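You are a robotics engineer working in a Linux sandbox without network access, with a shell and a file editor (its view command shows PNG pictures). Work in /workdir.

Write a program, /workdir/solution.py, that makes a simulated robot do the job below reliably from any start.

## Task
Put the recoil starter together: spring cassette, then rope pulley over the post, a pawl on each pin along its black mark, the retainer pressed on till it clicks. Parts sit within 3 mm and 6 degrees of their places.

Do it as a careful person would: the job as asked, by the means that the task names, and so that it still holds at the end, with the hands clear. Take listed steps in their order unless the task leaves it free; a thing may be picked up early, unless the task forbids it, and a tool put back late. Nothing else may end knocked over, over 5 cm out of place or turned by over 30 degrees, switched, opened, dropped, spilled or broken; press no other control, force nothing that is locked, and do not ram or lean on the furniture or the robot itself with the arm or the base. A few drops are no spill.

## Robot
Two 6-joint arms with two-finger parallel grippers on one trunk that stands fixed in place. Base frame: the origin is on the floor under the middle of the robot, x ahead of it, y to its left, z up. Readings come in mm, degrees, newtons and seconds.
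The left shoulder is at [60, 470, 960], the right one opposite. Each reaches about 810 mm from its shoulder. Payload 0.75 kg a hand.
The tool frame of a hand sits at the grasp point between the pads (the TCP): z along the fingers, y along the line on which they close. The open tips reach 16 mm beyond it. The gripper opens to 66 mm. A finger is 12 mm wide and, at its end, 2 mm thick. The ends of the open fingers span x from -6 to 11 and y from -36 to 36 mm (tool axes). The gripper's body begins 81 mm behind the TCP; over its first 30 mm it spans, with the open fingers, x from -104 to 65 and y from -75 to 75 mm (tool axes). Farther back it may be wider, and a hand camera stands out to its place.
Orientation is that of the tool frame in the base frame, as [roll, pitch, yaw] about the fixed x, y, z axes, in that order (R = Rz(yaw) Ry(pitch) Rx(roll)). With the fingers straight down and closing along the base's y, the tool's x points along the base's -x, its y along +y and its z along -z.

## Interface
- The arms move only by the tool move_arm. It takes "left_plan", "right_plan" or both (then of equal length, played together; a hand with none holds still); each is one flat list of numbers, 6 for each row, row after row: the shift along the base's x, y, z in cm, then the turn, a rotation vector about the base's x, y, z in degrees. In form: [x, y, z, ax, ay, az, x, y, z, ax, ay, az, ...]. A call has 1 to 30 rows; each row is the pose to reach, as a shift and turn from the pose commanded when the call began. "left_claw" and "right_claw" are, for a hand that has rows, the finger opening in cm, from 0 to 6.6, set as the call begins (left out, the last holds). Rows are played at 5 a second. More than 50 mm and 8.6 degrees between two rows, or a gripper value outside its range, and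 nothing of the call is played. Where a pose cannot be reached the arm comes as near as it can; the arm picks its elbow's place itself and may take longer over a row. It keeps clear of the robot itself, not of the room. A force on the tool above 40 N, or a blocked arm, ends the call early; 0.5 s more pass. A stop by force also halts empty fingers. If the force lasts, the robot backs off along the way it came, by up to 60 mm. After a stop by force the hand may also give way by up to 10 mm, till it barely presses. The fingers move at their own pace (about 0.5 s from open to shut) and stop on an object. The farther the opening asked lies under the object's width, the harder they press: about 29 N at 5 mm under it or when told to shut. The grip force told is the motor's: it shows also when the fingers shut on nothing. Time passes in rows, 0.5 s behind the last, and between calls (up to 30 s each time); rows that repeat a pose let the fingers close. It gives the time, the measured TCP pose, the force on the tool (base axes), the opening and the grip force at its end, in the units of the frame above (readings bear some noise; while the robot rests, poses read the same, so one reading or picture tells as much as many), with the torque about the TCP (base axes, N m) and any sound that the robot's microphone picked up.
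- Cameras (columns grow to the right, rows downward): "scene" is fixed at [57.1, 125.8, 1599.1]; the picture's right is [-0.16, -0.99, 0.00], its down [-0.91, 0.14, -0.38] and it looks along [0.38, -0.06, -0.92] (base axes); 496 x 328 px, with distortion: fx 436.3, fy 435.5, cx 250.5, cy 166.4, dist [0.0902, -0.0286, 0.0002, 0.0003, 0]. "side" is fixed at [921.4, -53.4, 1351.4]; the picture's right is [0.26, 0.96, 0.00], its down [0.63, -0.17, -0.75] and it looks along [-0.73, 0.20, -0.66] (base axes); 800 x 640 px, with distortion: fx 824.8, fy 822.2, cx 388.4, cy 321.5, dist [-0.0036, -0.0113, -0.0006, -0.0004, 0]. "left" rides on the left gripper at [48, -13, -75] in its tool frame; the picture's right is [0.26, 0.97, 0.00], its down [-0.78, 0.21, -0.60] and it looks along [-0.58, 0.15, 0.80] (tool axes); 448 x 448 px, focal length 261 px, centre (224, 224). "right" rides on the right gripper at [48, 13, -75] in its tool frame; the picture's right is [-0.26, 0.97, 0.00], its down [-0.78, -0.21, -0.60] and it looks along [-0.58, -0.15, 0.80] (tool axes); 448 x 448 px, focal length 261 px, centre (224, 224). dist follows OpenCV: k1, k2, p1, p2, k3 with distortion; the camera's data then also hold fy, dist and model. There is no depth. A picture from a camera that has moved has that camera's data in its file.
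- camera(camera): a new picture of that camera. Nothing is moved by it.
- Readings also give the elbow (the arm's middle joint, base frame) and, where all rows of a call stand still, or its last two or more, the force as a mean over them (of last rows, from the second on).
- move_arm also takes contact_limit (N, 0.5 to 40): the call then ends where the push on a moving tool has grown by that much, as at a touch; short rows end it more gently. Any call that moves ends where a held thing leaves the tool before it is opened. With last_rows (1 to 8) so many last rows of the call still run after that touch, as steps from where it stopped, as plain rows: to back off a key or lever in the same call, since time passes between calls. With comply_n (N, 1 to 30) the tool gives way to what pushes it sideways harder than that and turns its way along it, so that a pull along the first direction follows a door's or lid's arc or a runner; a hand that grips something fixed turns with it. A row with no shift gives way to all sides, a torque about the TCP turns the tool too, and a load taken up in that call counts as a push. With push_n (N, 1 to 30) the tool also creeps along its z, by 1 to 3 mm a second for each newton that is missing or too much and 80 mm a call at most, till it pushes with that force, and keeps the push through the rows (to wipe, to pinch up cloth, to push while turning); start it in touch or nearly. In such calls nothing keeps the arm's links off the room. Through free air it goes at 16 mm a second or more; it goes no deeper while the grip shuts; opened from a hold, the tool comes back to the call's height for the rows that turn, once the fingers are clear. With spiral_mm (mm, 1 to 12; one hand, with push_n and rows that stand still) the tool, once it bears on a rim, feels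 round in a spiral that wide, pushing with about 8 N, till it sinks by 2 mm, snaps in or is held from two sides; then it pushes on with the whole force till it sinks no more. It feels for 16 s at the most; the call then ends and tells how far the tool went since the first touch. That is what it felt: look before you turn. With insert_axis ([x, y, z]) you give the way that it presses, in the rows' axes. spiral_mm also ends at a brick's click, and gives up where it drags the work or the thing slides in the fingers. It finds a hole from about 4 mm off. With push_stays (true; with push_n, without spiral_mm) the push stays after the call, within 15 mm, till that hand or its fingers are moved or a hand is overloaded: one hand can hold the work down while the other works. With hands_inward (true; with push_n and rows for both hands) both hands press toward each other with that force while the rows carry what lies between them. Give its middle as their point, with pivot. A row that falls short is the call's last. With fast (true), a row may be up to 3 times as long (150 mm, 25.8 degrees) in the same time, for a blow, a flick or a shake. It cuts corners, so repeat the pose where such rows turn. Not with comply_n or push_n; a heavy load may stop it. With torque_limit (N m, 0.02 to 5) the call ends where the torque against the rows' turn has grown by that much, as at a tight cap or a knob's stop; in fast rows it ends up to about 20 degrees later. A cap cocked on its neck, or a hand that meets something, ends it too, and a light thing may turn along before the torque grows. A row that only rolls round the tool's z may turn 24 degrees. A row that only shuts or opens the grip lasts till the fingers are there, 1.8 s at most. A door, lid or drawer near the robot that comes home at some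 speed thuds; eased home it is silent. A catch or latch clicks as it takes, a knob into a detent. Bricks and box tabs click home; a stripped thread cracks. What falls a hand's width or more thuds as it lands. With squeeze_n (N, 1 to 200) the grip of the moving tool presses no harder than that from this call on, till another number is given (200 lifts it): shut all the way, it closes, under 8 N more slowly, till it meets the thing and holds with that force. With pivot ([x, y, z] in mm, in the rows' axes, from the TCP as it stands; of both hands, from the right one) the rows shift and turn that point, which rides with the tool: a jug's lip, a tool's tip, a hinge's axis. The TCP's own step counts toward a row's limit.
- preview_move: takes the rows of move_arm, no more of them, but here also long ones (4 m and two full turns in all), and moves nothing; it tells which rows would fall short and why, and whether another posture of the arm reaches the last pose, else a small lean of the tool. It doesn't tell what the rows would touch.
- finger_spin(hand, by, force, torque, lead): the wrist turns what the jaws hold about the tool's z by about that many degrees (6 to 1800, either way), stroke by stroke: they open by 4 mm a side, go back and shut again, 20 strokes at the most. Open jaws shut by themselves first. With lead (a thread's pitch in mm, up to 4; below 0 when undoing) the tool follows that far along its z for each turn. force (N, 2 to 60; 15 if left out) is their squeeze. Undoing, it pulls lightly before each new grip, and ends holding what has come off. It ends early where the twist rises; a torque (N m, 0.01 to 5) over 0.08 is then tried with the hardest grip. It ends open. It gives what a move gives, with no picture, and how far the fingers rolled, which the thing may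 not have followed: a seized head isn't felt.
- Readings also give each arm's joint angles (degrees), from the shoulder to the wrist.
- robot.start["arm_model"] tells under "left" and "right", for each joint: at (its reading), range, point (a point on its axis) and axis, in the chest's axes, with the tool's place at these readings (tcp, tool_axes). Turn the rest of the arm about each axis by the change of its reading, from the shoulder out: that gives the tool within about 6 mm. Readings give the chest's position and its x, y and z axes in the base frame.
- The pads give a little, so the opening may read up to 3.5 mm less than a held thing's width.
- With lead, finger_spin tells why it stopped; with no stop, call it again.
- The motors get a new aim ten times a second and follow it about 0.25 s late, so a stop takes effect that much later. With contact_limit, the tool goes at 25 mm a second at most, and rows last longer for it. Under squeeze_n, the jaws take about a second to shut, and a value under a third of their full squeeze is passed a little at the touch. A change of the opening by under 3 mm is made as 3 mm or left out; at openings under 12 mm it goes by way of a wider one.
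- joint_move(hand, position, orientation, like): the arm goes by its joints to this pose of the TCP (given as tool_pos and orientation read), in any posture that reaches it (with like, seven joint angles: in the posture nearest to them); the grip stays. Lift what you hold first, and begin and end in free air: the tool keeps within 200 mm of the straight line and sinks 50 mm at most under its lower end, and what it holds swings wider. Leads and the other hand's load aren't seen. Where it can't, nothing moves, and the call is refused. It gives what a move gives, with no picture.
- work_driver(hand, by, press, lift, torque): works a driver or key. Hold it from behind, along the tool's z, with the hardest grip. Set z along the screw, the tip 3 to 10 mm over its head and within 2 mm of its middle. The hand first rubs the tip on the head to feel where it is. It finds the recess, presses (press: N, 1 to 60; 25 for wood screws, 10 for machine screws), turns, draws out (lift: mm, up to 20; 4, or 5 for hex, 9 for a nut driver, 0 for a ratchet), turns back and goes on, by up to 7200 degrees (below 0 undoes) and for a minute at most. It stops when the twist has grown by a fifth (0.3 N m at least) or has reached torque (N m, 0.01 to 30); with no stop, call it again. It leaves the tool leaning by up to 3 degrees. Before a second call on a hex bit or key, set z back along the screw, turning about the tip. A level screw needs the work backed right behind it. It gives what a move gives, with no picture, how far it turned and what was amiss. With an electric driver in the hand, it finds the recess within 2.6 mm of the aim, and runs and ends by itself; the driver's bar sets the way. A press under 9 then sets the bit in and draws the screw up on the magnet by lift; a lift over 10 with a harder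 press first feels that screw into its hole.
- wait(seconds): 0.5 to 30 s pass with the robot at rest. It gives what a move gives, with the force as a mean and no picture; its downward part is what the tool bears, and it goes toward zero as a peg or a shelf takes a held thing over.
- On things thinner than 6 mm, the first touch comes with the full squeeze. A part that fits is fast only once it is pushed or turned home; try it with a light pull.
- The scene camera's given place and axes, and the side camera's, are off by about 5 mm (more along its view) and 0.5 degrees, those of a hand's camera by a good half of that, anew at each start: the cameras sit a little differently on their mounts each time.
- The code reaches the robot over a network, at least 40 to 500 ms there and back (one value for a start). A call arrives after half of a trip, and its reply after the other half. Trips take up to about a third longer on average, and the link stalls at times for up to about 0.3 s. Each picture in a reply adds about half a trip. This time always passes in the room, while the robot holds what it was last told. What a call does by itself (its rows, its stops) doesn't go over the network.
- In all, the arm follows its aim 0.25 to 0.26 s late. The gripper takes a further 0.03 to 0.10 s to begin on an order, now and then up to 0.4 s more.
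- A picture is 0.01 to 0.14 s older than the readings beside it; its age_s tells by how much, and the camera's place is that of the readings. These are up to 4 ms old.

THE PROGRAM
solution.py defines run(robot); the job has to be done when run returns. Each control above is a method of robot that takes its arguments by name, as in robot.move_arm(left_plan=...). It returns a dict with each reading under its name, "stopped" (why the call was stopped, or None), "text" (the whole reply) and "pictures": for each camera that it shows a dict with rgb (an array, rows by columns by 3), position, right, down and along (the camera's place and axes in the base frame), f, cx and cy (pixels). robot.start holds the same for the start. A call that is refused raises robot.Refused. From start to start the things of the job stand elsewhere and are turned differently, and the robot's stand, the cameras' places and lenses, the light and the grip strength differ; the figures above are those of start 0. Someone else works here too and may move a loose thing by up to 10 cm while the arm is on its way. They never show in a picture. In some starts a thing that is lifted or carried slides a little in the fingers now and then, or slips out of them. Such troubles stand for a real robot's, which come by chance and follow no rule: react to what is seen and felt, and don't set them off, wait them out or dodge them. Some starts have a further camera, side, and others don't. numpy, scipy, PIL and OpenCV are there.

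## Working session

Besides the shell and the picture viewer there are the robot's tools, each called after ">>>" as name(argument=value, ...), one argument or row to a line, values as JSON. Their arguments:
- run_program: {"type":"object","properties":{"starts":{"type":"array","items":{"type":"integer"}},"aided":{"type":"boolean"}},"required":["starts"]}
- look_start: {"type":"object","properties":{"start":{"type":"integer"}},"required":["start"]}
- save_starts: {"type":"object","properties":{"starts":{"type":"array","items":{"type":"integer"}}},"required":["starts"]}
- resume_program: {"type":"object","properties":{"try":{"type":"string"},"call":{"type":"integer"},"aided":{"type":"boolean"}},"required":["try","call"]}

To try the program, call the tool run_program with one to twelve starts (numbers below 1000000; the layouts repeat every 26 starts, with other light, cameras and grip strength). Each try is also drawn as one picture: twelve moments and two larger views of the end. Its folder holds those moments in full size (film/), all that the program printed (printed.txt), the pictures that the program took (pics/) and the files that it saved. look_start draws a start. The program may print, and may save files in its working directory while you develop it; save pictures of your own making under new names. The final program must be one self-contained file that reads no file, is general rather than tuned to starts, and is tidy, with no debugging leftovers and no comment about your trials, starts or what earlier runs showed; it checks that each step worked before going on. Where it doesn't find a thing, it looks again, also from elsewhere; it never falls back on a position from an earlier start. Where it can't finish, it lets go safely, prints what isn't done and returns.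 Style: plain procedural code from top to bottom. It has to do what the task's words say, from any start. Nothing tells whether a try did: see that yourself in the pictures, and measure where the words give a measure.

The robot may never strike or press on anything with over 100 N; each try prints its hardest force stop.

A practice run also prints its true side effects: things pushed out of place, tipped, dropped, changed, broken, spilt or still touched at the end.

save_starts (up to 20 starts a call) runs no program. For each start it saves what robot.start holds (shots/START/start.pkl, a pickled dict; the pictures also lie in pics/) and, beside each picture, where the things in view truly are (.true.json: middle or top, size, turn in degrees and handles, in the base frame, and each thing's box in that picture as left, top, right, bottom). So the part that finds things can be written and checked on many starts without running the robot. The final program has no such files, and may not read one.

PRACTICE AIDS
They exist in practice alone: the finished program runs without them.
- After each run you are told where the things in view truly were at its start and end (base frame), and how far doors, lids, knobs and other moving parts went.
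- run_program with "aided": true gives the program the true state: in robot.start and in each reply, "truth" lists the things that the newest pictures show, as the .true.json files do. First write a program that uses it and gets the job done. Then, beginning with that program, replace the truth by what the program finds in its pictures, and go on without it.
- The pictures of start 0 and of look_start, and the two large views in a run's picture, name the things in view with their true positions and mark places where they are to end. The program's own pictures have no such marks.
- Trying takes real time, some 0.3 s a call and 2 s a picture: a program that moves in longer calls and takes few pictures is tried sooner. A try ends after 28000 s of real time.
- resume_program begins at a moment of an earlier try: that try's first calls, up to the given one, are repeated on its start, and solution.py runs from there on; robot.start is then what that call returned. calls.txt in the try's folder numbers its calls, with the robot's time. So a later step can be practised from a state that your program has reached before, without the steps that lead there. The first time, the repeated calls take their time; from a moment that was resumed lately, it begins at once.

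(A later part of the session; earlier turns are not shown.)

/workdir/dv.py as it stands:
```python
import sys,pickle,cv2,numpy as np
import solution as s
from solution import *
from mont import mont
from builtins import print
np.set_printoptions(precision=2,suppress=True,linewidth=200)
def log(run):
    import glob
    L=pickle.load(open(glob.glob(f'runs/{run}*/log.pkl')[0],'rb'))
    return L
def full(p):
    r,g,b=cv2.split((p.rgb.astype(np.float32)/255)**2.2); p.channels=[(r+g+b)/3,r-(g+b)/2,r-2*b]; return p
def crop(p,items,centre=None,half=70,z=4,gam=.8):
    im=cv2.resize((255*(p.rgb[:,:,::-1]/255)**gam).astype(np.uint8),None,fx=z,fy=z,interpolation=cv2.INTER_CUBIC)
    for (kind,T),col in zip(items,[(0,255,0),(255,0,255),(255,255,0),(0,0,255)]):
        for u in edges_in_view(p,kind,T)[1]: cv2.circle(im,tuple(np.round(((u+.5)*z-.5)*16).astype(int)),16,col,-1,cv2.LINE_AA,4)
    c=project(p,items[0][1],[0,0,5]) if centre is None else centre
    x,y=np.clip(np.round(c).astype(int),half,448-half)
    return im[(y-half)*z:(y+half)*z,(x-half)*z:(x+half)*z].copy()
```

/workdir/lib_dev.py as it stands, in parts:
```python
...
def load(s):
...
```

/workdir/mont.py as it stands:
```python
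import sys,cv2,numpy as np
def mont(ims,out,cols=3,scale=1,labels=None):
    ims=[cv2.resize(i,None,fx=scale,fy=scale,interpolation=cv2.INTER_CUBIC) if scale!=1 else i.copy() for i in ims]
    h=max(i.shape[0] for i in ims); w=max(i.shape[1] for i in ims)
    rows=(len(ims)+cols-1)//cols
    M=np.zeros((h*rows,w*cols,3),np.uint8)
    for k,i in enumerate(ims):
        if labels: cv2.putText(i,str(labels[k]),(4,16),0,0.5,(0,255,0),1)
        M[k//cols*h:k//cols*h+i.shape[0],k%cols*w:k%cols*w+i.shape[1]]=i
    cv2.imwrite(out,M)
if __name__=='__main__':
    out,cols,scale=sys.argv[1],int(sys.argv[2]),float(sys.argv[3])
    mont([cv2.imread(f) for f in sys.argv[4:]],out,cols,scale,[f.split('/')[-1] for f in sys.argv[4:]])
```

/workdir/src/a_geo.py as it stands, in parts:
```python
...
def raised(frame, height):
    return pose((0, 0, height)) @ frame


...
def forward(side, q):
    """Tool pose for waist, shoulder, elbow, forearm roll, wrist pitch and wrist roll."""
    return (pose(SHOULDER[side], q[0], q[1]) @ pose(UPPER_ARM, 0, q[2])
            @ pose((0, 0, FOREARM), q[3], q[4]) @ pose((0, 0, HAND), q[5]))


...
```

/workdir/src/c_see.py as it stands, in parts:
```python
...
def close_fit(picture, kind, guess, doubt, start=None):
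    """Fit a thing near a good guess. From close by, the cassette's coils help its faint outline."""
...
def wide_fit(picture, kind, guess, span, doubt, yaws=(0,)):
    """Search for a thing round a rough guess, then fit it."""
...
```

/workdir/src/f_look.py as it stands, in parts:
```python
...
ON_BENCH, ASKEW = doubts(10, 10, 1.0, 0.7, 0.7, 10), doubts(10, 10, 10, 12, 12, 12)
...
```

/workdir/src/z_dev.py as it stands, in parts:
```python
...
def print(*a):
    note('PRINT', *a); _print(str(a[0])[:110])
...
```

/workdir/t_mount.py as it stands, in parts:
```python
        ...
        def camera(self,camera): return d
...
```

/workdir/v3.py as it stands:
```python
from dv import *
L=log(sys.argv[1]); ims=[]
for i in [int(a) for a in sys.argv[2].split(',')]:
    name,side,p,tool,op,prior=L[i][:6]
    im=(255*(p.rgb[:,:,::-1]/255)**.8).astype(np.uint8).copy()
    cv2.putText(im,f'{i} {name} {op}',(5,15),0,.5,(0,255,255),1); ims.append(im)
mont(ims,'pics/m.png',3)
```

View /workdir/pics/m.png

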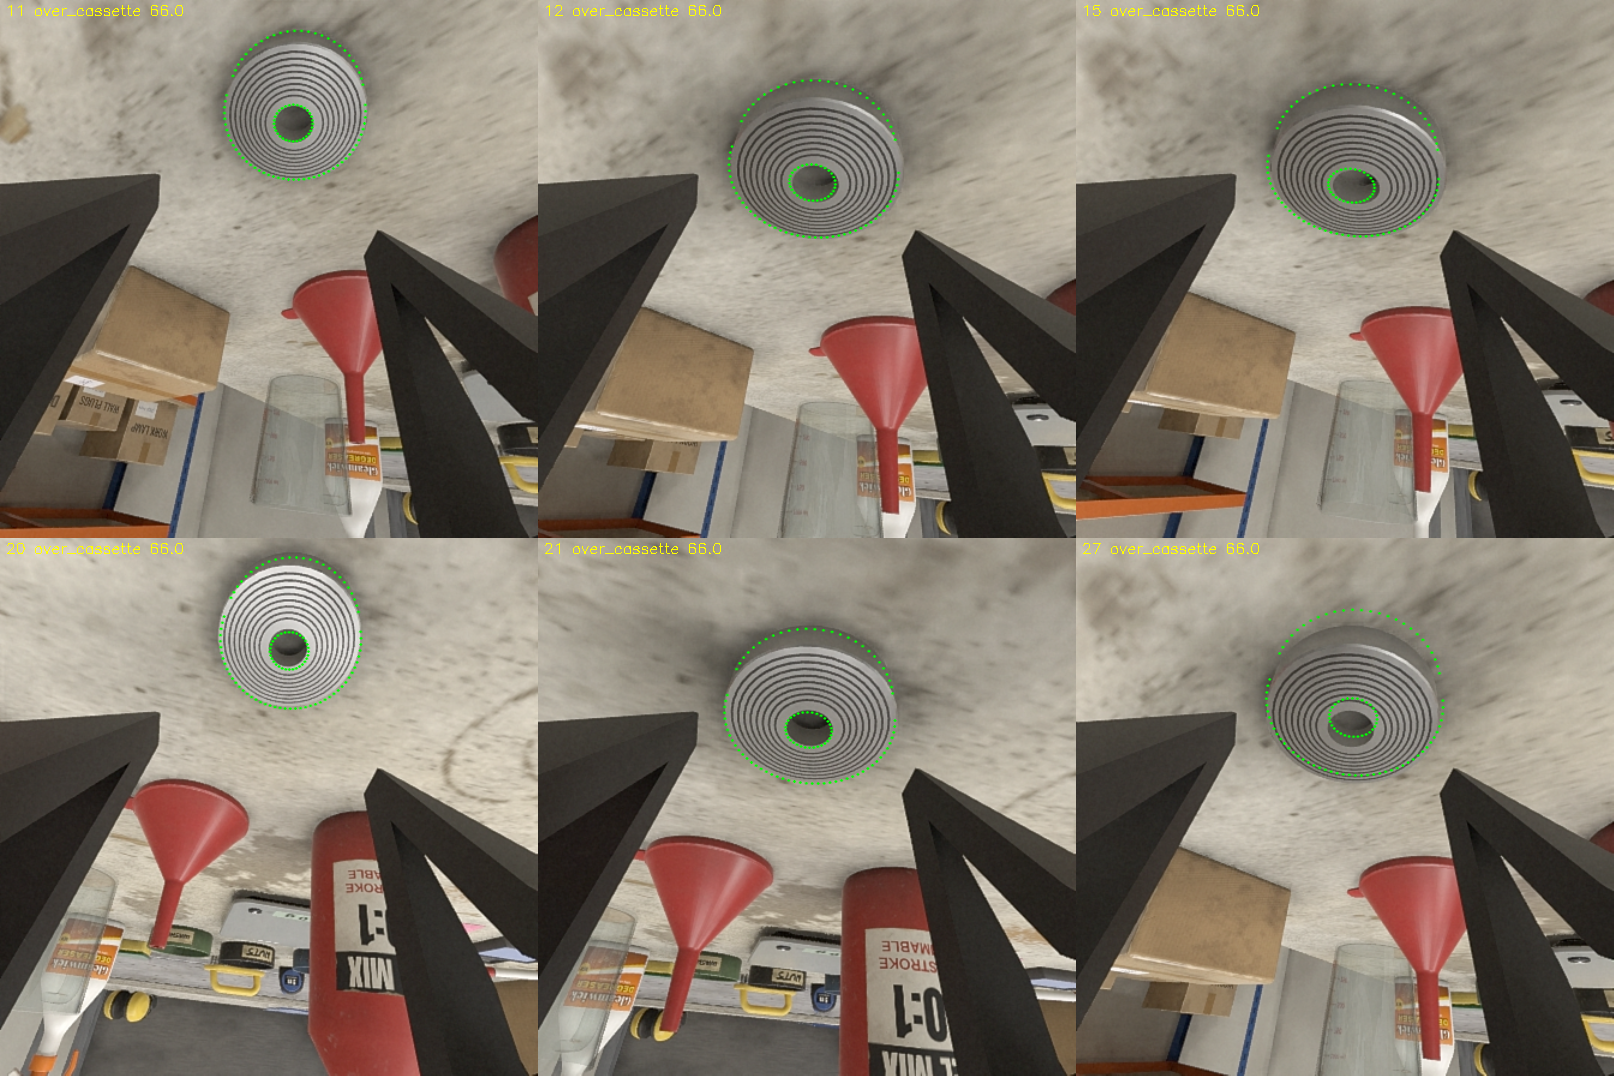

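```bash
cd /workdir && cat src/a_geo.py src/c_see.py
```

```text
"""Assemble a recoil starter: spring cassette, rope pulley, two pawls, retainer.

Poses are 4x4 matrices in the base frame, lengths are in mm, angles in degrees.
A part's frame stands on its underside, on the axis of its hole.
"""
from itertools import product
from types import SimpleNamespace

import cv2
import numpy as np
from numpy.linalg import inv, norm
from scipy.optimize import least_squares
from scipy.spatial.transform import Rotation

# ------------------------------------------------------------------ the robot

SHOULDER = {"left": np.array([60.0, 470, 960]), "right": np.array([60.0, -470, 960])}
UPPER_ARM, FOREARM, HAND = (59.55, 0, 300), 300.0, 199.7
WRIST_REACH = 592.0
WORK_RANGE = np.array([(-165, -95, 30, -70, 14, -165), (165, 69, 165, 70, 116, 165)])
FULL_RANGE = np.array([(-172, -100, 20, -85, 8, -173), (172, 69.5, 172, 85, 122, 173)])
MOST_SAG = np.array([1.2, 3, 3.5, 5, 4, 5])
FRICTION = np.array([0.30, 0.90, 0.35, 0, 0, 0])            # a moving joint trails by this
GIVE = np.array([0.08, 0.012, 0.014, 0.3, 0.09, 0.3])       # how soft the joints are
FINGERTIP = np.array([3.3, 0, 16.3])                        # between the tips, tool frame
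WIDE_OPEN = 66.0


class Failure(Exception):
    """A step has not worked."""


def attempt(step, *arguments):
    """Whether a step has worked; if not, the reason is printed."""
    try:
        step(*arguments)
        return True
    except (Failure, ValueError, arguments[0].robot.Refused) as trouble:
        note(traceback.format_exc() * isinstance(trouble, ValueError))
        print(f"Trouble: {trouble}.")
        return False


# ------------------------------------------------------------------ geometry

def pose(xyz=(0, 0, 0), yaw=0.0, pitch=0.0):
    """A shift, then a turn about z, then a turn about the new y."""
    a, b = np.radians(yaw), np.radians(pitch)
    ca, sa, cb, sb = np.cos(a), np.sin(a), np.cos(b), np.sin(b)
    return np.array([[ca * cb, -sa, ca * sb, xyz[0]],
                     [sa * cb, ca, sa * sb, xyz[1]],
                     [-sb, 0, cb, xyz[2]],
                     [0, 0, 0, 1]])


def rigid(rotation, position):
    result = np.eye(4)
    result[:3, :3], result[:3, 3] = rotation, position
    return result


def from_vector(vector):
    """The pose of six numbers: a shift and a rotation vector."""
    return rigid(Rotation.from_rotvec(vector[3:], degrees=True).as_matrix(), vector[:3])


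def to_vector(frame):
    return np.r_[frame[:3, 3], Rotation.from_matrix(frame[:3, :3]).as_rotvec(degrees=True)]


def carry_points(frame, points):
    return np.asarray(points) @ frame[:3, :3].T + frame[:3, 3]


def raised(frame, height):
    return pose((0, 0, height)) @ frame


def wrap(angle):
    return (angle + 180) % 360 - 180


def bearing(vector):
    return np.degrees(np.arctan2(vector[1], vector[0]))


def heading(angle):
    return np.stack([np.cos(np.radians(angle)), np.sin(np.radians(angle))], -1)


def yaw_of(frame):
    return bearing(frame[:, 0])


def lean_of(frame):
    return np.degrees(np.arccos(np.clip(frame[2, 2], -1, 1)))


def level(frame, height=0.0):
    """The frame set upright, turned about the point of its axis at this height."""
    return pose(carry_points(frame, (0, 0, height)) - (0, 0, height), yaw_of(frame))


def apart(first, second):
    """Distance of two frames, seen from above."""
    return norm(first[:2, 3] - second[:2, 3])


def forward(side, q):
    """Tool pose for waist, shoulder, elbow, forearm roll, wrist pitch and wrist roll."""
    return (pose(SHOULDER[side], q[0], q[1]) @ pose(UPPER_ARM, 0, q[2])
            @ pose((0, 0, FOREARM), q[3], q[4]) @ pose((0, 0, HAND), q[5]))


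def backward(side, tool):
    """Joint angles for a tool pose; beyond reach the elbow comes out straight."""
    wrist = tool[:3, 3] - HAND * tool[:3, 2] - SHOULDER[side]
    upper, crank = norm(UPPER_ARM), np.arctan2(UPPER_ARM[0], UPPER_ARM[2])
    cosine = (wrist @ wrist - upper ** 2 - FOREARM ** 2) / (2 * upper * FOREARM)
    bend = np.arccos(np.clip(cosine, -1, 1))
    lift = (np.arctan2(norm(wrist[:2]), wrist[2]) - crank
            - np.arctan2(FOREARM * np.sin(bend), upper + FOREARM * np.cos(bend)))
    waist, shoulder, elbow = bearing(wrist), np.degrees(lift), np.degrees(bend + crank)
    rest = pose(yaw=waist, pitch=shoulder + elbow)[:3, :3].T @ tool[:3, :3]
    return np.array([waist, shoulder, elbow, bearing(rest[:, 2]), lean_of(rest),
                     bearing((-rest[2, 0], rest[2, 1]))])


# ------------------------------------------------------------------ the parts

BENCH_HEIGHT = 702.0        # each arm is calibrated to read the bench so
PIN_RADIUS, MARK_ANGLE = 17.0, 102.3
PAWL_HEAD, PAWL_TIP, PAWL_LENGTH = 6.1, 2.55, 19.0
PAWL_TAPER = np.degrees(np.arcsin((PAWL_HEAD - PAWL_TIP) / PAWL_LENGTH))
PINS = [pose(yaw=turn) @ pose((PIN_RADIUS, 0, 23), MARK_ANGLE) for turn in (0, 180)]
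FACES = [np.eye(4), from_vector((0, 0, 9, 180, 0, 0))]      # a pawl is the same upside down
ON_FLANK = from_vector((-6, 4.5, PAWL_HEAD, 90, 0, 0)) @ pose(yaw=-PAWL_TAPER)

# each part's seat over the housing's underside, and how far over the seat its hole gets tight
SEAT = {"cassette": 4.0, "pulley": 14.0, "pawl": 37.0, "retainer": 47.0}
ENTRY = {"cassette": 42.0, "pulley": 32.0, "pawl": 9.0, "retainer": 8.0}

# upright cylinders that make up each thing: x, y, radius, bottom, top, and the bore of a hollow one
BODY = {
    "housing": [(0, 0, 7, 0, 46), (0, 0, 4.5, 46, 55), (0, 0, 52, 0, 4), (0, 0, 56.5, 0, 22.5, 52),
                (55, 32, 11, 0, 22.5), (-55, 32, 11, 0, 22.5), (0, -64, 11, 0, 22.5),
                (0, 61, 7, 0, 20), (0, 71, 8, 0, 21), *[(x, 82, 9, 0, 21) for x in (-22, -11, 0, 11, 22)]],
    "post": [(0, 0, 7, 37, 46), (0, 0, 4.5, 46, 55)],
    "cassette": [(0, 0, 27.5, 0, 10)],
    "pulley": [(0, 0, 39, 0, 13.3), (0, 0, 26.6, 13, 23), (17, 0, 2.5, 23, 32), (-17, 0, 2.5, 23, 32)],
    "pawl": [(0, 0, 6.2, 0, 9), (7, 0, 5, 0, 9), (13, 0, 3.9, 0, 9), (19, 0, 2.7, 0, 9)],
    "retainer": [(0, 0, 21, 0, 3), (0, 0, 11, 3, 14)],
}

# An edge is a row of: point, tangent, outward direction, colour channel, sign of the
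# channel's step outward (0: either), and the side of the thing on which it shows.
LIGHT, RED, WARM = 0, 1, 2
ANY, NEAR, FAR, FOOT = range(4)


def outline(points, outward, z, channel, sign, side=ANY):
    ones = np.ones(len(points))
    return np.c_[points, z * ones, -outward[:, 1], outward[:, 0], 0 * ones, outward, 0 * ones,
                 np.outer(ones, (channel, sign, side))]


def ring(radius, count):
    outward = heading((np.arange(count) + 0.5) * 360 / count)
    return radius * outward, outward


def teardrop(head, tip, length, frame=np.eye(4), count=12):
    flank = np.degrees(np.arccos((head - tip) / length))
    shares = (np.arange(count) + 0.5) / count
    round_tip = flank * np.linspace(-0.85, 0.85, count // 2 + 1)
    angles = np.r_[flank + shares * (360 - 2 * flank), round_tip, [flank] * count, [-flank] * count]
    along = np.r_[np.zeros(count), np.ones(len(round_tip)), shares, shares][:, None]
    points = along * (length, 0) + (head + (tip - head) * along) * heading(angles)
    return points @ frame[:2, :2].T + frame[:2, 3], heading(angles) @ frame[:2, :2].T


def vents():
    along = np.array([39.4, 42.7, 46, 39.4, 42.7, 46, 36.1, 49.35])
    outward = np.array([(0, 1)] * 3 + [(0, -1)] * 3 + [(-1, 0), (1, 0)])
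    points = np.c_[along, 1.53 * outward[:, 1]]
    turns = [pose(yaw=angle)[:2, :2].T for angle in range(0, 360, 15)]
    return np.vstack([points @ t for t in turns]), np.vstack([outward @ t for t in turns])


def flanks(radius, heights, eye, channel):
    """The outlines of a dark upright cylinder as seen from the eye."""
    spread = np.degrees(np.arccos(min(1, radius / norm(eye[:2]))))
    return np.array([(*radius * out, z, 0, 0, 1, *out, 0, channel, 1, ANY)
                     for out in heading(bearing(eye) + np.array([spread, -spread])) for z in heights])


EDGES = {
    "housing": np.vstack([
        outline(*ring(55.7, 72), 22, RED, -1, FAR), outline(*ring(55.7, 72), 22, LIGHT, 0, NEAR),
        outline(*ring(52.1, 72), 22, LIGHT, 1, FAR), outline(*ring(52.1, 72), 22, LIGHT, 0, NEAR),
        outline(*vents(), 4, RED, 1), outline(*ring(3.3, 12), 55, LIGHT, 0)]),
    "cassette": np.vstack([
        outline(*ring(27.4, 72), 10.2, LIGHT, 0, FAR), outline(*ring(27.5, 72), 0, LIGHT, 0, FOOT),
        outline(*ring(7.6, 32), 10.2, LIGHT, 1)]),
    "pulley": np.vstack([
        outline(*ring(38.9, 60), 13.3, LIGHT, 0), outline(*ring(26.6, 48), 23, LIGHT, -1),
        outline(*ring(7.6, 20), 23, LIGHT, 1),
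        *[outline(*teardrop(6.6, 3.0, 18.9, pin), 23, LIGHT, 1) for pin in PINS]]),
    "pawl": np.vstack([
        outline(*teardrop(PAWL_HEAD, PAWL_TIP, PAWL_LENGTH), 9, WARM, -1, FAR),
        outline(*teardrop(PAWL_HEAD, PAWL_TIP, PAWL_LENGTH), 9, LIGHT, 0, NEAR),
        outline(*teardrop(PAWL_HEAD, PAWL_TIP, PAWL_LENGTH), 0, WARM, -1, FOOT),
        outline(*ring(2.93, 16), 9, LIGHT, 1)]),
    "retainer": np.vstack([
        outline(*ring(20.9, 56), 2.9, WARM, -1, FAR), outline(*ring(20.9, 56), 2.9, LIGHT, 0, NEAR),
        outline(*ring(20.9, 56), 0, WARM, -1, FOOT), outline(*ring(10.95, 32), 14, LIGHT, 0),
        outline(*ring(10.95, 32), 2.9, LIGHT, 1, NEAR), outline(*ring(4.95, 20), 14, LIGHT, 1)]),
}

EDGES["coils"] = np.vstack([EDGES["cassette"], *[
    outline(*ring(11.35 + 1.991 * coil + 0.43 * sign, 16 + coil), 10.2, LIGHT, sign)
    for coil in range(8) for sign in (1, -1)]])

# edges of the left hand's open fingers in the tool frame: from, to, outward, samples
FINGER_LINES = [
    ((10.09, -33.4, 14.47), (20.04, -40, -20.22), (1, 0, 0), 14),
    ((6.32, -32.83, 16.3), (0.38, -32.76, 16.3), (0, 1, 0), 6),
    ((-1.67, -33, 13.72), (-6.17, -33, -40.1), (-1, 0, 0), 14),
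    ((8.67, 35.3, 16.49), (17.72, 40, -16.47), (1, 0, 0), 14),
    ((6.08, 32.66, 16.3), (0.32, 32.65, 16.3), (0, -1, 0), 6),
    ((-2.4, 33, 11.77), (-11.28, 33, -30.85), (-1, 0, 0), 14)]
EDGES["left"] = np.array([(*point, *np.subtract(b, a) / norm(np.subtract(b, a)), *out, LIGHT, 1, ANY)
                          for a, b, out, count in FINGER_LINES for point in np.linspace(a, b, count)])
EDGES["right"] = EDGES["left"] * [1, -1, 1, 1, -1, 1, 1, -1, 1, 1, 1, 1]
FINGER = np.array([(-1.9, 0, 16.4), (8.4, 0, 16.4), (8.4, 2, 16.4), (-23, 5.6, -50), (29, 11, -50),
                   (18, 30, -50), (-23, 30, -50)])


def visible_edges(kind, eye):
    """The edges of a thing that it does not hide itself from an eye in its own frame."""
    edges = EDGES[kind]
    if kind == "housing":
        edges = np.vstack([edges, flanks(7, np.linspace(7, 42, 12), eye, RED)])
    elif kind == "retainer":
        edges = np.vstack([edges, flanks(10.95, np.linspace(5, 12, 5), eye, LIGHT)])
    flat, z, sight = edges[:, :2], edges[:, 2:3], eye - edges[:, :3]
    facing = (sight * edges[:, 6:9]).sum(1) / norm(sight, axis=1)
    shown = np.choose(edges[:, 11].astype(int), [True, facing > 0.15, facing < 0, facing >= 0])
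    slope = sight[:, :2] / sight[:, 2:]
    if kind == "housing":
        shown &= (z[:, 0] > 21) | (norm(flat + slope * (22 - z), axis=1) < 51)
    for x, y, radius, bottom, top in {"housing": [(0, 0, 7, 0, 55)], "pulley": BODY["pulley"][1:],
                                      "retainer": BODY["retainer"][1:]}.get(kind, []):
        offset = flat - (x, y)
        rise = -(offset * slope).sum(1, keepdims=True) / ((slope ** 2).sum(1, keepdims=True) + 1e-9)
        rise = np.clip(rise, np.maximum(bottom - z, 0), np.maximum(top - z, 0))
        shown &= ~((z[:, 0] < top - 1) & (norm(offset, axis=1) > radius + 0.7)
                   & (norm(offset + slope * rise, axis=1) < radius + 0.7))
    return edges[shown]


# ------------------------------------------------------------------ measuring in pictures

def prepare(raw):
    """A picture with its camera's pose, its colour channels and a mask of hidden pixels."""
    u, _, vt = np.linalg.svd(np.c_[raw["right"], raw["down"], raw["along"]])
    red, green, blue = cv2.split((raw["rgb"].astype(np.float32) / 255) ** 2.2)
    return SimpleNamespace(
        rgb=raw["rgb"], camera=rigid(u @ vt, raw["position"]), hidden=np.zeros(red.shape, np.uint8),
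        focal=np.array([raw["f"], raw.get("fy", raw["f"])]), dist=raw.get("dist", (0, 0)),
        centre=np.array([raw["cx"], raw["cy"]]) - 0.5,
        channels=[(red + green + blue) / 3, red - (green + blue) / 2, red - 2 * blue])


def project(picture, frame, points):
    """The pixels of points that are given in a frame."""
    seen = carry_points(inv(picture.camera) @ frame, points)
    flat = seen[..., :2] / np.maximum(seen[..., 2:], 1)
    square = np.minimum((flat ** 2).sum(-1, keepdims=True), 2)
    return flat * (1 + picture.dist[0] * square + picture.dist[1] * square ** 2) * picture.focal + picture.centre


def hide_hull(mask, pixels):
    hull = cv2.convexHull(np.round(pixels).astype(np.int32))
    cv2.fillConvexPoly(mask, hull, 1)
    cv2.polylines(mask, [hull], True, 1, 5)


def behind(picture, *things):
    """A copy of the picture in which what these things cover counts as hidden."""
    copy = SimpleNamespace(**{**vars(picture), "hidden": picture.hidden.copy()})
    for kind, frame in things:
        for x, y, radius, bottom, top, *_ in BODY[kind]:
            points = [(*point, z) for point in ring(radius, 24)[0] + (x, y) for z in (bottom, top)]
            hide_hull(copy.hidden, project(picture, frame, points))
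    return copy


def hand_picture(arm):
    """A new picture of an arm's camera, with the fingers hidden."""
    picture = prepare(arm.robot.camera(camera=arm.side)["pictures"][arm.side])
    tool = tool_of(arm)
    picture.camera = tool @ arm.mount
    for way in (1, -1):
        finger = (FINGER + (0, arm.opening / 2 + (1.2 if arm.grasp else 0), 0)) * (1, way, 1)
        hide_hull(picture.hidden, project(picture, tool, finger))
    return picture


def edges_in_view(picture, kind, frame):
    """A thing's edges that can be seen, with their pixels and outward normals in the picture."""
    edges = visible_edges(kind, (inv(frame) @ picture.camera)[:3, 3])
    pixels, ahead, outside = (project(picture, frame, edges[:, :3] + step)
                              for step in (0, 0.01 * edges[:, 3:6], 0.01 * edges[:, 6:9]))
    normals = (ahead - pixels)[:, ::-1] * (-1, 1)
    normals /= norm(normals, axis=1, keepdims=True) + 1e-12
    normals[(normals * (outside - pixels)).sum(1) < 0] *= -1
    keep = ((pixels > 4) & (pixels < np.array(picture.hidden.shape[::-1]) - 5)).all(1)
    columns, rows = np.round(pixels[keep]).astype(int).T
    keep[keep] = picture.hidden[rows, columns] == 0
    return edges[keep], pixels[keep], normals[keep]


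def seek_edges(picture, edges, pixels, normals, reach):
    """For each edge, how far along its normal the picture shows it, and how clearly."""
    steps, index = np.arange(-reach - 1, reach + 1.01, 0.5), np.arange(len(edges))
    samples = 0
    for aside in (-0.7, 0, 0.7):
        grid = (pixels + aside * normals[:, ::-1] * (-1, 1))[:, None] + normals[:, None] * steps[:, None]
        samples += np.stack([cv2.remap(channel, grid.astype(np.float32), None, cv2.INTER_CUBIC)
                             for channel in picture.channels]) / 3
    profile = samples[edges[:, 9].astype(int), index]
    slope = (profile[:, 2:] - profile[:, :-2]) / (samples[LIGHT].mean(1, keepdims=True) + 0.01)
    slope = np.where(edges[:, 10:11] == 0, np.abs(slope), slope * edges[:, 10:11])
    middle = slope[:, 1:-1]
    merit = ((middle >= slope[:, 2:]) & (middle > slope[:, :-2])) * np.sqrt(np.maximum(middle, 0))
    best = (merit * np.exp(-0.5 * (steps[2:-2] / reach) ** 2)).argmax(1)
    before, peak, after = (slope[index, best + k] for k in range(3))
    found = (merit.max(1) > 0) & ((edges[:, 9] != WARM) | (profile[index, np.maximum(best - 2, 0)] > 0))
    offsets = steps[best + 2] + 0.25 * (before - after) / np.minimum(before - 2 * peak + after, -1e-9)
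    return np.where(found, offsets, 0), np.where(found, peak, 0)


def doubts(*spreads, yaw=0):
    """How far a guess may be off along and round three axes, which are its own turned by yaw,
    as the matrix that measures an error in these units."""
    return np.kron(np.eye(2), pose(yaw=-yaw)[:3, :3]) / np.array(spreads)[:, None]


def fit(picture, kind, guess, doubt, reaches=(5, 3, 2, 2, 1.5, 1.5), start=None):
    """Draw a thing's pose onto its edges in the picture. Gives the pose and its quality:
    the share of edges that agree, less if the pose has strayed from the guess beyond doubt."""
    frame = guess if start is None else start
    for reach in reaches:
        edges, pixels, normals = edges_in_view(picture, kind, frame)
        if len(edges) < 20:
            return guess, 0.0
        offsets, strength = seek_edges(picture, edges, pixels, normals, reach)
        shift = np.stack([((project(picture, frame, edges[:, :3] + 0.01 * axis) - pixels) * normals).sum(1)
                          for axis in np.eye(3)], 1) / 0.01
        effect = np.c_[shift, np.radians(np.cross(edges[:, :3], shift))]
        pull, strayed = (0.4 * reach) ** 2 * doubt.T @ doubt, to_vector(inv(guess) @ frame)
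        trust, change = np.clip(strength / 0.15, 0, 1) * (strength > 0.03), np.zeros(6)
        for power in (1, 1, 1, 2, 2, 2):
            weights = trust / (1 + ((offsets - effect @ change) / (reach / 4)) ** 2) ** power
            change = np.linalg.solve(effect.T * weights @ effect + pull, effect.T * weights @ offsets - pull @ strayed)
        frame = frame @ from_vector(change)
    excess = max(0, norm(doubt @ to_vector(inv(guess) @ frame)) - 2.5)
    return frame, np.mean((np.abs(offsets - effect @ change) < 0.7) & (trust > 0)) - 0.15 * excess


def search(picture, kind, guess, span, yaws=(0,)):
    """Slide and turn a thing in its plane; gives the few poses at which its edges match best."""
    light = cv2.GaussianBlur(picture.channels[LIGHT], (0, 0), 4) + 0.01
    slopes = np.stack([np.dstack(np.gradient(cv2.GaussianBlur(channel, (0, 0), 1.6))[::-1])
                       for channel in picture.channels]) / light[..., None]
    slopes *= (picture.hidden == 0)[..., None] / np.sqrt((slopes ** 2).sum(-1, keepdims=True) + 0.0016)
    steps = np.linspace(-span, span, 2 * int(span / 1.2) + 1)
    shifts = np.array([(x, y, 0) for x in steps for y in steps])
    scores = np.full((len(yaws), len(shifts)), -1.0)
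    for row, yaw in zip(scores, yaws):
        frame = guess @ pose(yaw=yaw)
        edges, _, normals = edges_in_view(picture, kind, frame)
        if len(edges):
            pixels = np.round(project(picture, frame, edges[:, :3] + shifts[:, None])).astype(int)
            pixels = pixels.clip(0, np.array(light.shape[::-1]) - 1)
            match = (slopes[edges[:, 9].astype(int), pixels[..., 1], pixels[..., 0]] * normals).sum(-1)
            row[:] = np.where(edges[:, 10] == 0, np.abs(match) / 2, match * edges[:, 10]).sum(1) / (len(edges) + 20)
    found = []
    while len(found) < 3 and scores.max() > -2:
        turn, shift = np.unravel_index(scores.argmax(), scores.shape)
        found.append(guess @ pose(yaw=yaws[turn]) @ pose(shifts[shift]))
        scores[np.outer(np.abs(np.array(yaws) - yaws[turn]) < 25, norm(shifts - shifts[shift], axis=1) < 3)] = -2
    return found


def best_fit(fits):
    return max(fits, key=lambda found: found[1])


def close_fit(picture, kind, guess, doubt, start=None):
    """Fit a thing near a good guess. From close by, the cassette's coils help its faint outline."""
    start = guess if start is None else start
    found = fit(picture, kind, guess, doubt, start=start)
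    if kind != "cassette" or norm(picture.camera[:3, 3] - guess[:3, 3]) > 205:
        return found
    return best_fit([fit(picture, "coils", guess, doubt, (2, 1.5, 1.5, 1.5), frame @ pose((x, y, 0)))
                     for frame in (start, found[0]) for x, y in ((0, 0), (1, 0), (-1, 0), (0, 1), (0, -1))])


def wide_fit(picture, kind, guess, span, doubt, yaws=(0,)):
    """Search for a thing round a rough guess, then fit it."""
    best = guess, 0.0
    for candidate in search(picture, kind, guess, span, yaws):
        if best[1] < 0.85:
            best = best_fit([best, close_fit(picture, kind, candidate, doubt)])
    return best


def find_mount(arm, pictures):
    """The camera's true place on the hand, from the edges of the open fingers. These are dark
    and stay put, so they stand out in the lightest pixels of several pictures."""
    lightest = SimpleNamespace(**vars(pictures[0]))
    lightest.camera, lightest.hidden = arm.given_mount, 0 * lightest.hidden
    lightest.channels = [np.max([picture.channels[LIGHT] for picture in pictures], 0)]
    doubt = doubts(4, 4, 4, 0.3, 0.3, 0.3)
    fingers, quality = best_fit([fit(lightest, arm.side, pose(shift), doubt, (10, 6, 4, 2, 1.5))
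                                 for shift in product((0, -5, 5), repeat=3)])
    note('mount', quality, to_vector(fingers))
    return inv(fingers) @ arm.given_mount, quality
```

```bash
cd /workdir && cat > _t.py <<'E'
from dv import *
L=log('056_start185')
for i in (11,12,14,15,17,18,20,21,23,24,26,27):
    name,side,p,tool,op,prior=L[i][:6]
    full(p)
    w=pickle.loads(L[i][6]); T=w.things[1].pose
    span=18 if i in (11,14,17,20,23,26) else 5
    a=wide_fit(p,'cassette',raised(T,702-T[2,3]),span,ON_BENCH)
    b=wide_fit(p,'cassette',T,span,ON_BENCH)
    c=close_fit(p,'cassette',T,ON_BENCH)
    print(i,T[:3,3],'|',round(a[1],2),a[0][:3,3],'|',round(b[1],2),b[0][:3,3],'|',round(c[1],2),c[0][:3,3], norm(p.camera[:3,3]-T[:3,3]).round())
E
python _t.py
cat > _e.py <<'E'
import re,glob,numpy as np,collections
rows=collections.defaultdict(list)
for f in sorted(glob.glob('runs/0[45]*_start*/notes.txt')):
    kind=None
    for l in open(f):
        if l.startswith('INSTALL'): kind=l.split()[1]
        m=re.match(r'  over (\S+) \[(.*)\] (\S+)',l)
        if m: rows[kind].append((float(m[1]),*map(float,m[2].split()),float(m[3]),f[5:17]))
for k,v in rows.items():
    q=np.array([r[0] for r in v]); dz=np.array([r[3] for r in v]); z=np.array([r[7] for r in v])
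    print(k,len(v),'q pct',np.percentile(q,[1,5,25,50]),'dz',np.percentile(dz,[1,5,50,95,99]),'z',np.percentile(z,[1,5,50,95,99]))
    for r in v:
        if abs(r[3])>2.5 and abs(r[7])<8: print('   ',r)
E
python _e.py
```

```text
11 [459.83  59.93 705.47] | 0.68 [460.1   60.07 706.  ] | 0.91 [460.02  60.12 706.13] | 0.92 [460.02  60.12 706.13] 146.0
12 [460.1   60.07 706.  ] | 0.57 [462.83  58.44 700.95] | 0.94 [460.19  60.92 706.32] | 0.94 [460.19  60.92 706.32] 115.0
14 [459.61  59.84 705.43] | 0.67 [460.01  60.34 706.11] | 0.92 [459.92  60.4  706.25] | 0.92 [459.92  60.4  706.25] 146.0
15 [460.01  60.34 706.11] | 0.6 [464.34  58.65 700.48] | 0.94 [460.34  61.54 706.28] | 0.96 [460.36  61.52 706.27] 113.0
17 [460.06  60.01 705.64] | 0.74 [459.79  60.16 705.81] | 0.94 [459.72  60.23 705.95] | 0.94 [459.72  60.23 705.95] 148.0
18 [459.79  60.16 705.81] | 0.55 [463.74  58.84 701.32] | 0.94 [460.54  61.23 706.46] | 0.94 [460.54  61.23 706.46] 114.0
20 [460.18  59.94 705.75] | 0.9 [459.22  59.12 704.8 ] | 0.95 [459.1   59.1  704.96] | 0.95 [459.1   59.1  704.96] 148.0
21 [459.22  59.12 704.8 ] | 0.86 [459.51  60.01 704.88] | 0.93 [459.47  60.   704.93] | 0.93 [459.47  60.   704.93] 114.0
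23 [462.65  55.79 705.31] | 0.57 [464.21  54.41 701.58] | 0.93 [462.87  56.7  706.41] | 0.93 [462.87  56.7  706.41] 144.0
24 [464.21  54.41 701.58] | 0.56 [466.81  55.15 700.82] | 0.56 [467.24  56.14 702.45] | 0.54 [465.86  55.23 701.46] 113.0
26 [462.61  55.65 705.55] | 0.68 [462.91  56.24 705.65] | 0.92 [462.79  56.31 705.85] | 0.92 [462.79  56.31 705.85] 147.0
27 [462.91  56.24 705.65] | 0.55 [466.67  56.19 702.1 ] | 0.94 [463.01  57.26 706.19] | 0.94 [463.01  57.26 706.19] 114.0
pawl 514 q pct [0.1926 0.73   0.84   0.97  ] dz [-1.2361 -0.6935  0.025   0.6735  1.3848] z [-1.6032 -0.96   -0.295   1.0855  9.2941]
    (0.32, 2.29, 8.07, -2.75, 2.34, -1.52, -19.57, 3.18, '040_start108')
    (1.0, 0.79, -0.78, 3.9, -0.77, -0.97, 0.05, 0.67, '056_start183')
retainer 176 q pct [0.525  0.6875 0.74   0.79  ] dz [-2.205  -1.87    0.02    1.6425  2.565 ] z [-2.195  -1.665   0.31    1.5325 15.35  ]
    (0.84, -1.05, 0.56, 2.67, -0.33, -0.06, 0.01, 0.68, '045_start154')
    (0.69, 2.63, 0.86, 2.53, 0.39, -0.83, -0.0, 3.13, '050_start129')
    (0.79, -1.07, 0.22, 2.8, -0.4, -0.06, 0.01, 1.24, '056_start180')
cassette 162 q pct [0.4408 0.6705 0.92   0.94  ] dz [-4.7084 -1.0925 -0.095   0.6165  0.9768] z [-2.8441 -0.601   0.575   2.7945  3.8841]
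    (0.57, 2.73, -1.63, -5.05, 0.39, -0.98, -0.02, -1.05, '056_start185')
    (0.6, 4.33, -1.69, -5.64, -0.62, -1.15, -0.03, -1.52, '056_start185')
    (0.55, 3.95, -1.32, -4.49, -0.22, 1.21, 0.01, -0.68, '056_start185')
    (0.57, 1.56, -1.38, -3.73, -0.95, 0.72, -0.02, -0.42, '056_start185')
    (0.55, 3.77, -0.04, -3.55, 0.9, 0.84, 0.03, 0.1, '056_start185')
pulley 152 q pct [0.5746 0.8155 0.89   0.92  ] dz [-1.8941 -1.037   0.045   0.64    1.3642] z [-2.2646 -0.4225  0.73    2.0895 17.377 ]
    (0.97, -2.83, 1.66, -2.73, -0.02, -0.11, -0.09, -0.47, '056_start185')
```

```bash
cd /workdir && cat > _e.py <<'E'
import re,glob,numpy as np,collections
first=[];last=collections.defaultdict(list)
for f in sorted(glob.glob('runs/0[45]*_start*/notes.txt')):
    kind=None; run=[]
    for l in open(f):
        if l.startswith('INSTALL'): kind=l.split()[1]
        m=re.match(r'    z (\S+) \[(.*?)\] \[(.*?)\] (\S+)',l)
        if m: run.append((float(m[1]),float(m[2].split()[2]),*map(float,m[3].split(','))))
        elif run and not l.startswith('   HEARD'):
            tag=kind+(' take' if l.startswith('  grip') else ' insert' if l.startswith('  LOW') else ' other')
            last[tag].append((max(r[4] for r in run),f[5:17]))
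            first+= [r[2:] for r in run if r[1]>12 and r[1]-r[0]<2]
            run=[]
first=np.array(first); print(len(first),np.percentile(first[:,2],[0,1,50,99,100]), np.percentile(np.linalg.norm(first,axis=1),[50,99,100]))
for k,v in last.items():
    print(k,len(v),np.percentile([r[0] for r in v],[50,90,99,100]),[r for r in v if r[0]>20])
E
python _e.py
```

```text
1020 [-5.7   -3.981  2.3    3.681  8.   ] [ 4.77858549 14.9768564  18.62525168]
pawl take 246 [ 3.4    9.35  13.955 15.2  ] []
pawl other 103 [10.8   14.24  16.696 17.9  ] []
pawl insert 148 [ 3.8    7.23  15.653 15.7  ] []
retainer take 83 [2.9   3.7   4.118 4.2  ] []
retainer insert 67 [ 9.7  12.88 14.17 14.5 ] []
cassette take 73 [ 3.4   5.38 13.   16.6 ] []
cassette other 12 [11.75 29.05 30.4  30.4 ] [(30.4, '056_start185'), (30.4, '056_start185')]
cassette insert 65 [ 9.2  12.56 14.94 15.9 ] []
pulley take 73 [4.    6.62  8.324 8.9  ] []
pulley insert 65 [ 9.3   12.16  14.344 14.6  ] []
retainer other 10 [8.85 9.3  9.3  9.3 ] []
pulley other 2 [15.    15.08  15.098 15.1  ] []
```

```bash
cd /workdir && grep -n -B22 -A8 "does not get to its goal" runs/056_start188/notes.txt | tr -s ' ' | cut -c1-200; grep -n -B14 -A12 "not to be seen at its" runs/056_start188/notes.txt runs/056_start190/notes.txt | tr -s ' ' | cut -c18-200
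```

```text
392- pulley q 0.8 [ 0.01 -0.19 0.73 -0.18 -0.17 0.2 ]
393- by pawl [ 0.33 -0.74]
394- pulley off [-0.64 0.44] [array([ 0.03, -0.62]), array([-0.14, 0.1 ])]
395- pinch at [-0.03 -0.47 -0.26 0.28 -0.17 0.06]
396- pinched 5.2
397- way 1 2.0 3
398- [58 inspect_pawl t=463.1]
399- housing q 0.91 [ 0.02 -0.56 -0.27 0.03 0.06 -0.01]
400- pawl on pin 0.97 [-0.55 0.26 -0.12 -0.34 0.01 2.36]
401- pawl on pin 0.9 [ 0.1 -0.15 -0.3 -0.02 0.01 -0.97]
402- by pawl [-1.48 0.06]
403- pulley q 0.9 [-0.35 -0.58 0.6 0.07 -0.48 -0.31]
404- by pawl [ 1.24 -0.68]
405- pulley off [-0.03 0.19] [array([ 0.13, -0.77]), array([-0.21, 0.37])]
406- MARKS 2 [-1.62 -2.44]
407- way 2 5.56 3
408- [59 over_retainer t=475.8]
409- over 0.88 [ 1. -0.18 -2.19 -0.08 0.08 -19.97] -1.9
410- [60 over_retainer t=481.5]
411- over 0.94 [ 0.03 -0.41 0.24 0.01 0.07 0.12] -1.66
412- UNSETTLED [ -4.54 -5.35 -19.24 -1.53 1.4 -0.09]
413-
414:PRINT Trouble: the right hand does not get to its goal.
415-INSTALL retainer call 300
416- way 0 2.0 2
417- [61 see_retainer t=504.2]
418- sight retainer [574. -68.] 1.43 0.9 [577.06 -65.61 702.24] -0.0
419- direct 8.63 relay 5.26 easiest 0.28
420-PLAN retainer 5.26 right tilt 25 w 20.5 relay [380. 20.] [ 41.37 67.58 44.5 -14.42 46.75 35.29]
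421- way 0 5.49 2
422- [62 over_retainer t=510.5]
/notes.txt-208- housing q 0.91 [ 0. 0.15 0.14 -0.02 0.11 0.03]
/notes.txt-209- by pawl []
/notes.txt-210- pulley spun 0.79 [-0.38 -0.43 0.75 0.11 -0.13 0.8 ]
/notes.txt-211- pulley q 0.79 [-0.38 -0.43 0.75 0.11 -0.13 0.8 ]
/notes.txt-212- pulley off [-0.56 -0.64] []
/notes.txt-213- ROLL -0.89 height 0.84
/notes.txt-214- [32 open_pawl t=237.4]
/notes.txt-215- [33 after_pawl t=240.8]
/notes.txt-216- housing q 0.91 [ 0.07 0.72 -0.25 0.03 0.05 0.46]
/notes.txt-217- by pawl []
/notes.txt-218- pulley q 0.87 [-0.29 -0.77 0.48 0.19 -0.16 1.19]
/notes.txt-219- pulley off [ 0.22 -0.69] []
/notes.txt-220- CHECK pawl 0.66 [-0.58 -0.03 -1.15 0.58 0.71 4.24]
/notes.txt-221-
/notes.txt:222:PRINT Trouble: the pawl is not to be seen at its place.
/notes.txt-223-INSTALL pawl call 165
/notes.txt-224- way 1 8.0 3
/notes.txt-225- [34 see_pawl t=246.2]
/notes.txt-226- housing q 0.94 [-0.25 0.19 0.28 0.1 0.03 -0.08]
/notes.txt-227- by pawl []
/notes.txt-228- pulley q 0.8 [-0.12 -0.21 0.44 0.22 -0.36 0.19]
/notes.txt-229- pulley off [ 0.35 -0.66] []
/notes.txt-230- CHECK pawl 0.36 [ -0.77 -4.01 0.12 -0.24 -0.3 -161.56]
/notes.txt-231- CHECK pawl 0.94 [-0.05 -0.82 0.68 -0.98 -0.12 0.42]
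/notes.txt-232-INSTALL pawl call 167
/notes.txt-233- way 0 17.76 2
/notes.txt-234- way 0 1.08 2

/notes.txt-201- by pawl []
/notes.txt-202- pulley spun 0.76 [-0.16 -0.44 0.52 0.1 0.16 -1.22]
/notes.txt-203- pulley q 0.76 [-0.16 -0.44 0.52 0.1 0.16 -1.22]
/notes.txt-204- pulley off [0.68 0.44] []
/notes.txt-205- ROLL 1.22 height 0.64
/notes.txt-206- [31 open_pawl t=244.2]
/notes.txt-207- [32 after_pawl t=247.5]
/notes.txt-208- housing q 0.74 [ 0.2 -0.94 -0.18 -0.04 0.12 0.16]
/notes.txt-209- by pawl []
/notes.txt-210- pulley spun 0.8 [ 0.36 1.04 0.63 -0.18 0.1 1. ]
/notes.txt-211- pulley q 0.8 [ 0.36 1.04 0.63 -0.18 0.1 1. ]
/notes.txt-212- pulley off [-0.05 0.8 ] []
/notes.txt-213- CHECK pawl 0.63 [ 0.07 -0.57 0.42 -0.09 -0.2 88.06]
/notes.txt-214-
/notes.txt:215:PRINT Trouble: the pawl is not to be seen at its place.
/notes.txt-216-INSTALL pawl call 164
/notes.txt-217- way 1 8.0 3
/notes.txt-218- [33 see_pawl t=252.8]
/notes.txt-219- housing q 0.8 [-0.78 0.33 0.13 0.11 -0.04 0.23]
/notes.txt-220- by pawl []
/notes.txt-221- pulley spun 0.77 [-0.03 0.15 0.54 -0.23 0.14 -0.09]
/notes.txt-222- pulley q 0.77 [-0.03 0.15 0.54 -0.23 0.14 -0.09]
/notes.txt-223- pulley off [0.04 0.79] []
/notes.txt-224- CHECK pawl 0.94 [-0.94 -0.51 -0.69 -0.58 0.24 -1.95]
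/notes.txt-225-INSTALL pawl call 166
/notes.txt-226- way 0 10.56 2
/notes.txt-227- way 0 48.93 2
```

```bash
cd /workdir && cat > _t.py <<'E'
from dv import *
M=pickle.load(open('runs/056_start188/moves.pkl','rb'))
for i,(side,start,path,way,cmd,q,free) in enumerate(M):
    if side=='right' and abs(q[5]+143)<25: print(i,len(path),'goal',path[-1],'cmd',cmd,'got',q, forward(side,q)[:3,3])
E
python _t.py; python v3.py 056_start188 59,60,61; grep -E '^(28[5-9]|29[0-9]|300) ' runs/056_start188/calls.txt | tr '\n' ';'; ls runs/056_start188/film
```

```text
161 44 goal [  41.63   59.1    49.45  -13.73   50.23 -145.6 ] cmd [  41.82   60.03   48.59  -14.41   50.62 -145.11] got [  42.11   61.17   45.7   -14.01   54.22 -146.11] [564.6 -66.8 781.1]
162 25 goal [  44.03   70.66   34.32  -21.     60.37 -121.99] cmd [  44.35   69.5    36.5   -21.4    56.77 -120.99] got [  43.96   70.6    33.86  -20.02   60.32 -122.9 ] [567.9 -62.8 746. ]
163 8 goal [  44.     73.3    33.21  -21.3    58.89 -121.49] cmd [  44.39   69.5    35.85  -22.68   55.33 -119.59] got [  43.99   71.1    33.12  -21.31   59.14 -121.25] [573.8 -60.6 747.2]
164 1 goal [  43.99   73.32   33.12  -21.21   59.05 -121.56] cmd [  44.09   69.5    36.17  -22.59   55.37 -119.77] got [  44.     70.98   34.45  -21.43   58.41 -121.06] [571.4 -62.5 741.2]
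165 1 goal [  44.     72.73   34.45  -21.53   57.96 -121.2 ] cmd [  44.1    69.5    37.5   -22.83   54.49 -119.59] got [  44.02   70.96   35.3   -21.78   57.48 -120.96] [571.  -63.  737.4]
166 1 goal [  44.02   72.36   35.3   -21.8    57.26 -120.92] cmd [  44.13   69.5    38.35  -23.04   53.91 -119.36] got [  43.97   70.89   36.31  -21.83   57.15 -120.86] [568.9 -65.7 732.4]
167 1 goal [  43.97   73.18   33.44  -21.22   58.75 -121.54] cmd [  44.08   69.5    36.14  -22.45   55.43 -120.  ] got [  44.05   70.99   34.85  -21.4    58.25 -121.08] [570.  -62.9 738.8]
168 1 goal [  44.05   72.57   34.85  -21.77   57.64 -120.97] cmd [  44.15   69.5    36.92  -22.95   54.44 -119.54] got [  44.03   71.03   34.71  -21.31   58.24 -121.18] [570.3 -62.6 739. ]
169 1 goal [  44.03   72.62   34.71  -21.68   57.75 -121.06] cmd [  44.13   69.5    36.78  -22.97   54.4  -119.58] got [  44.02   70.95   34.66  -21.43   57.98 -121.08] [571.5 -61.8 740.6]
170 1 goal [  44.02   72.64   34.66  -21.63   57.79 -121.11] cmd [  44.12   69.5    36.73  -22.99   54.39 -119.62] got [  44.01   70.93   34.69  -21.41   57.75 -121.1 ] [571.9 -61.2 740.8]
171 1 goal [  44.01   72.62   34.69  -21.61   57.77 -121.12] cmd [  44.11   69.5    36.76  -23.03   54.38 -119.63] got [  44.02   70.96   34.63  -21.4    57.78 -121.11] [571.9 -61.1 740.8]
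172 8 goal [  44.03   66.75   35.89  -20.93   60.61 -122.38] cmd [  44.13   63.49   38.31  -22.4    57.21 -120.9 ] got [  44.02   67.5    33.64  -21.12   61.5  -122.4 ] [575.8 -59.5 782.8]
285 472.4 s move_arm;286 475.8 s move_arm;287 475.9 s camera;288 481.5 s move_arm;289 481.6 s camera;290 483.8 s move_arm;291 484.6 s move_arm;292 485.4 s move_arm;293 486.1 s move_arm;294 486.9 s move_arm;295 487.7 s move_arm;296 488.5 s move_arm;297 489.3 s move_arm;298 490.1 s move_arm;299 491.9 s move_arm;300 494.1 s move_arm;00_0s.png
01_20s.png
02_62s.png
03_88s.png
04_115s.png
05_168s.png
06_210s.png
07_305s.png
08_381s.png
09_472s.png
10_656s.png
11_701s.png
```

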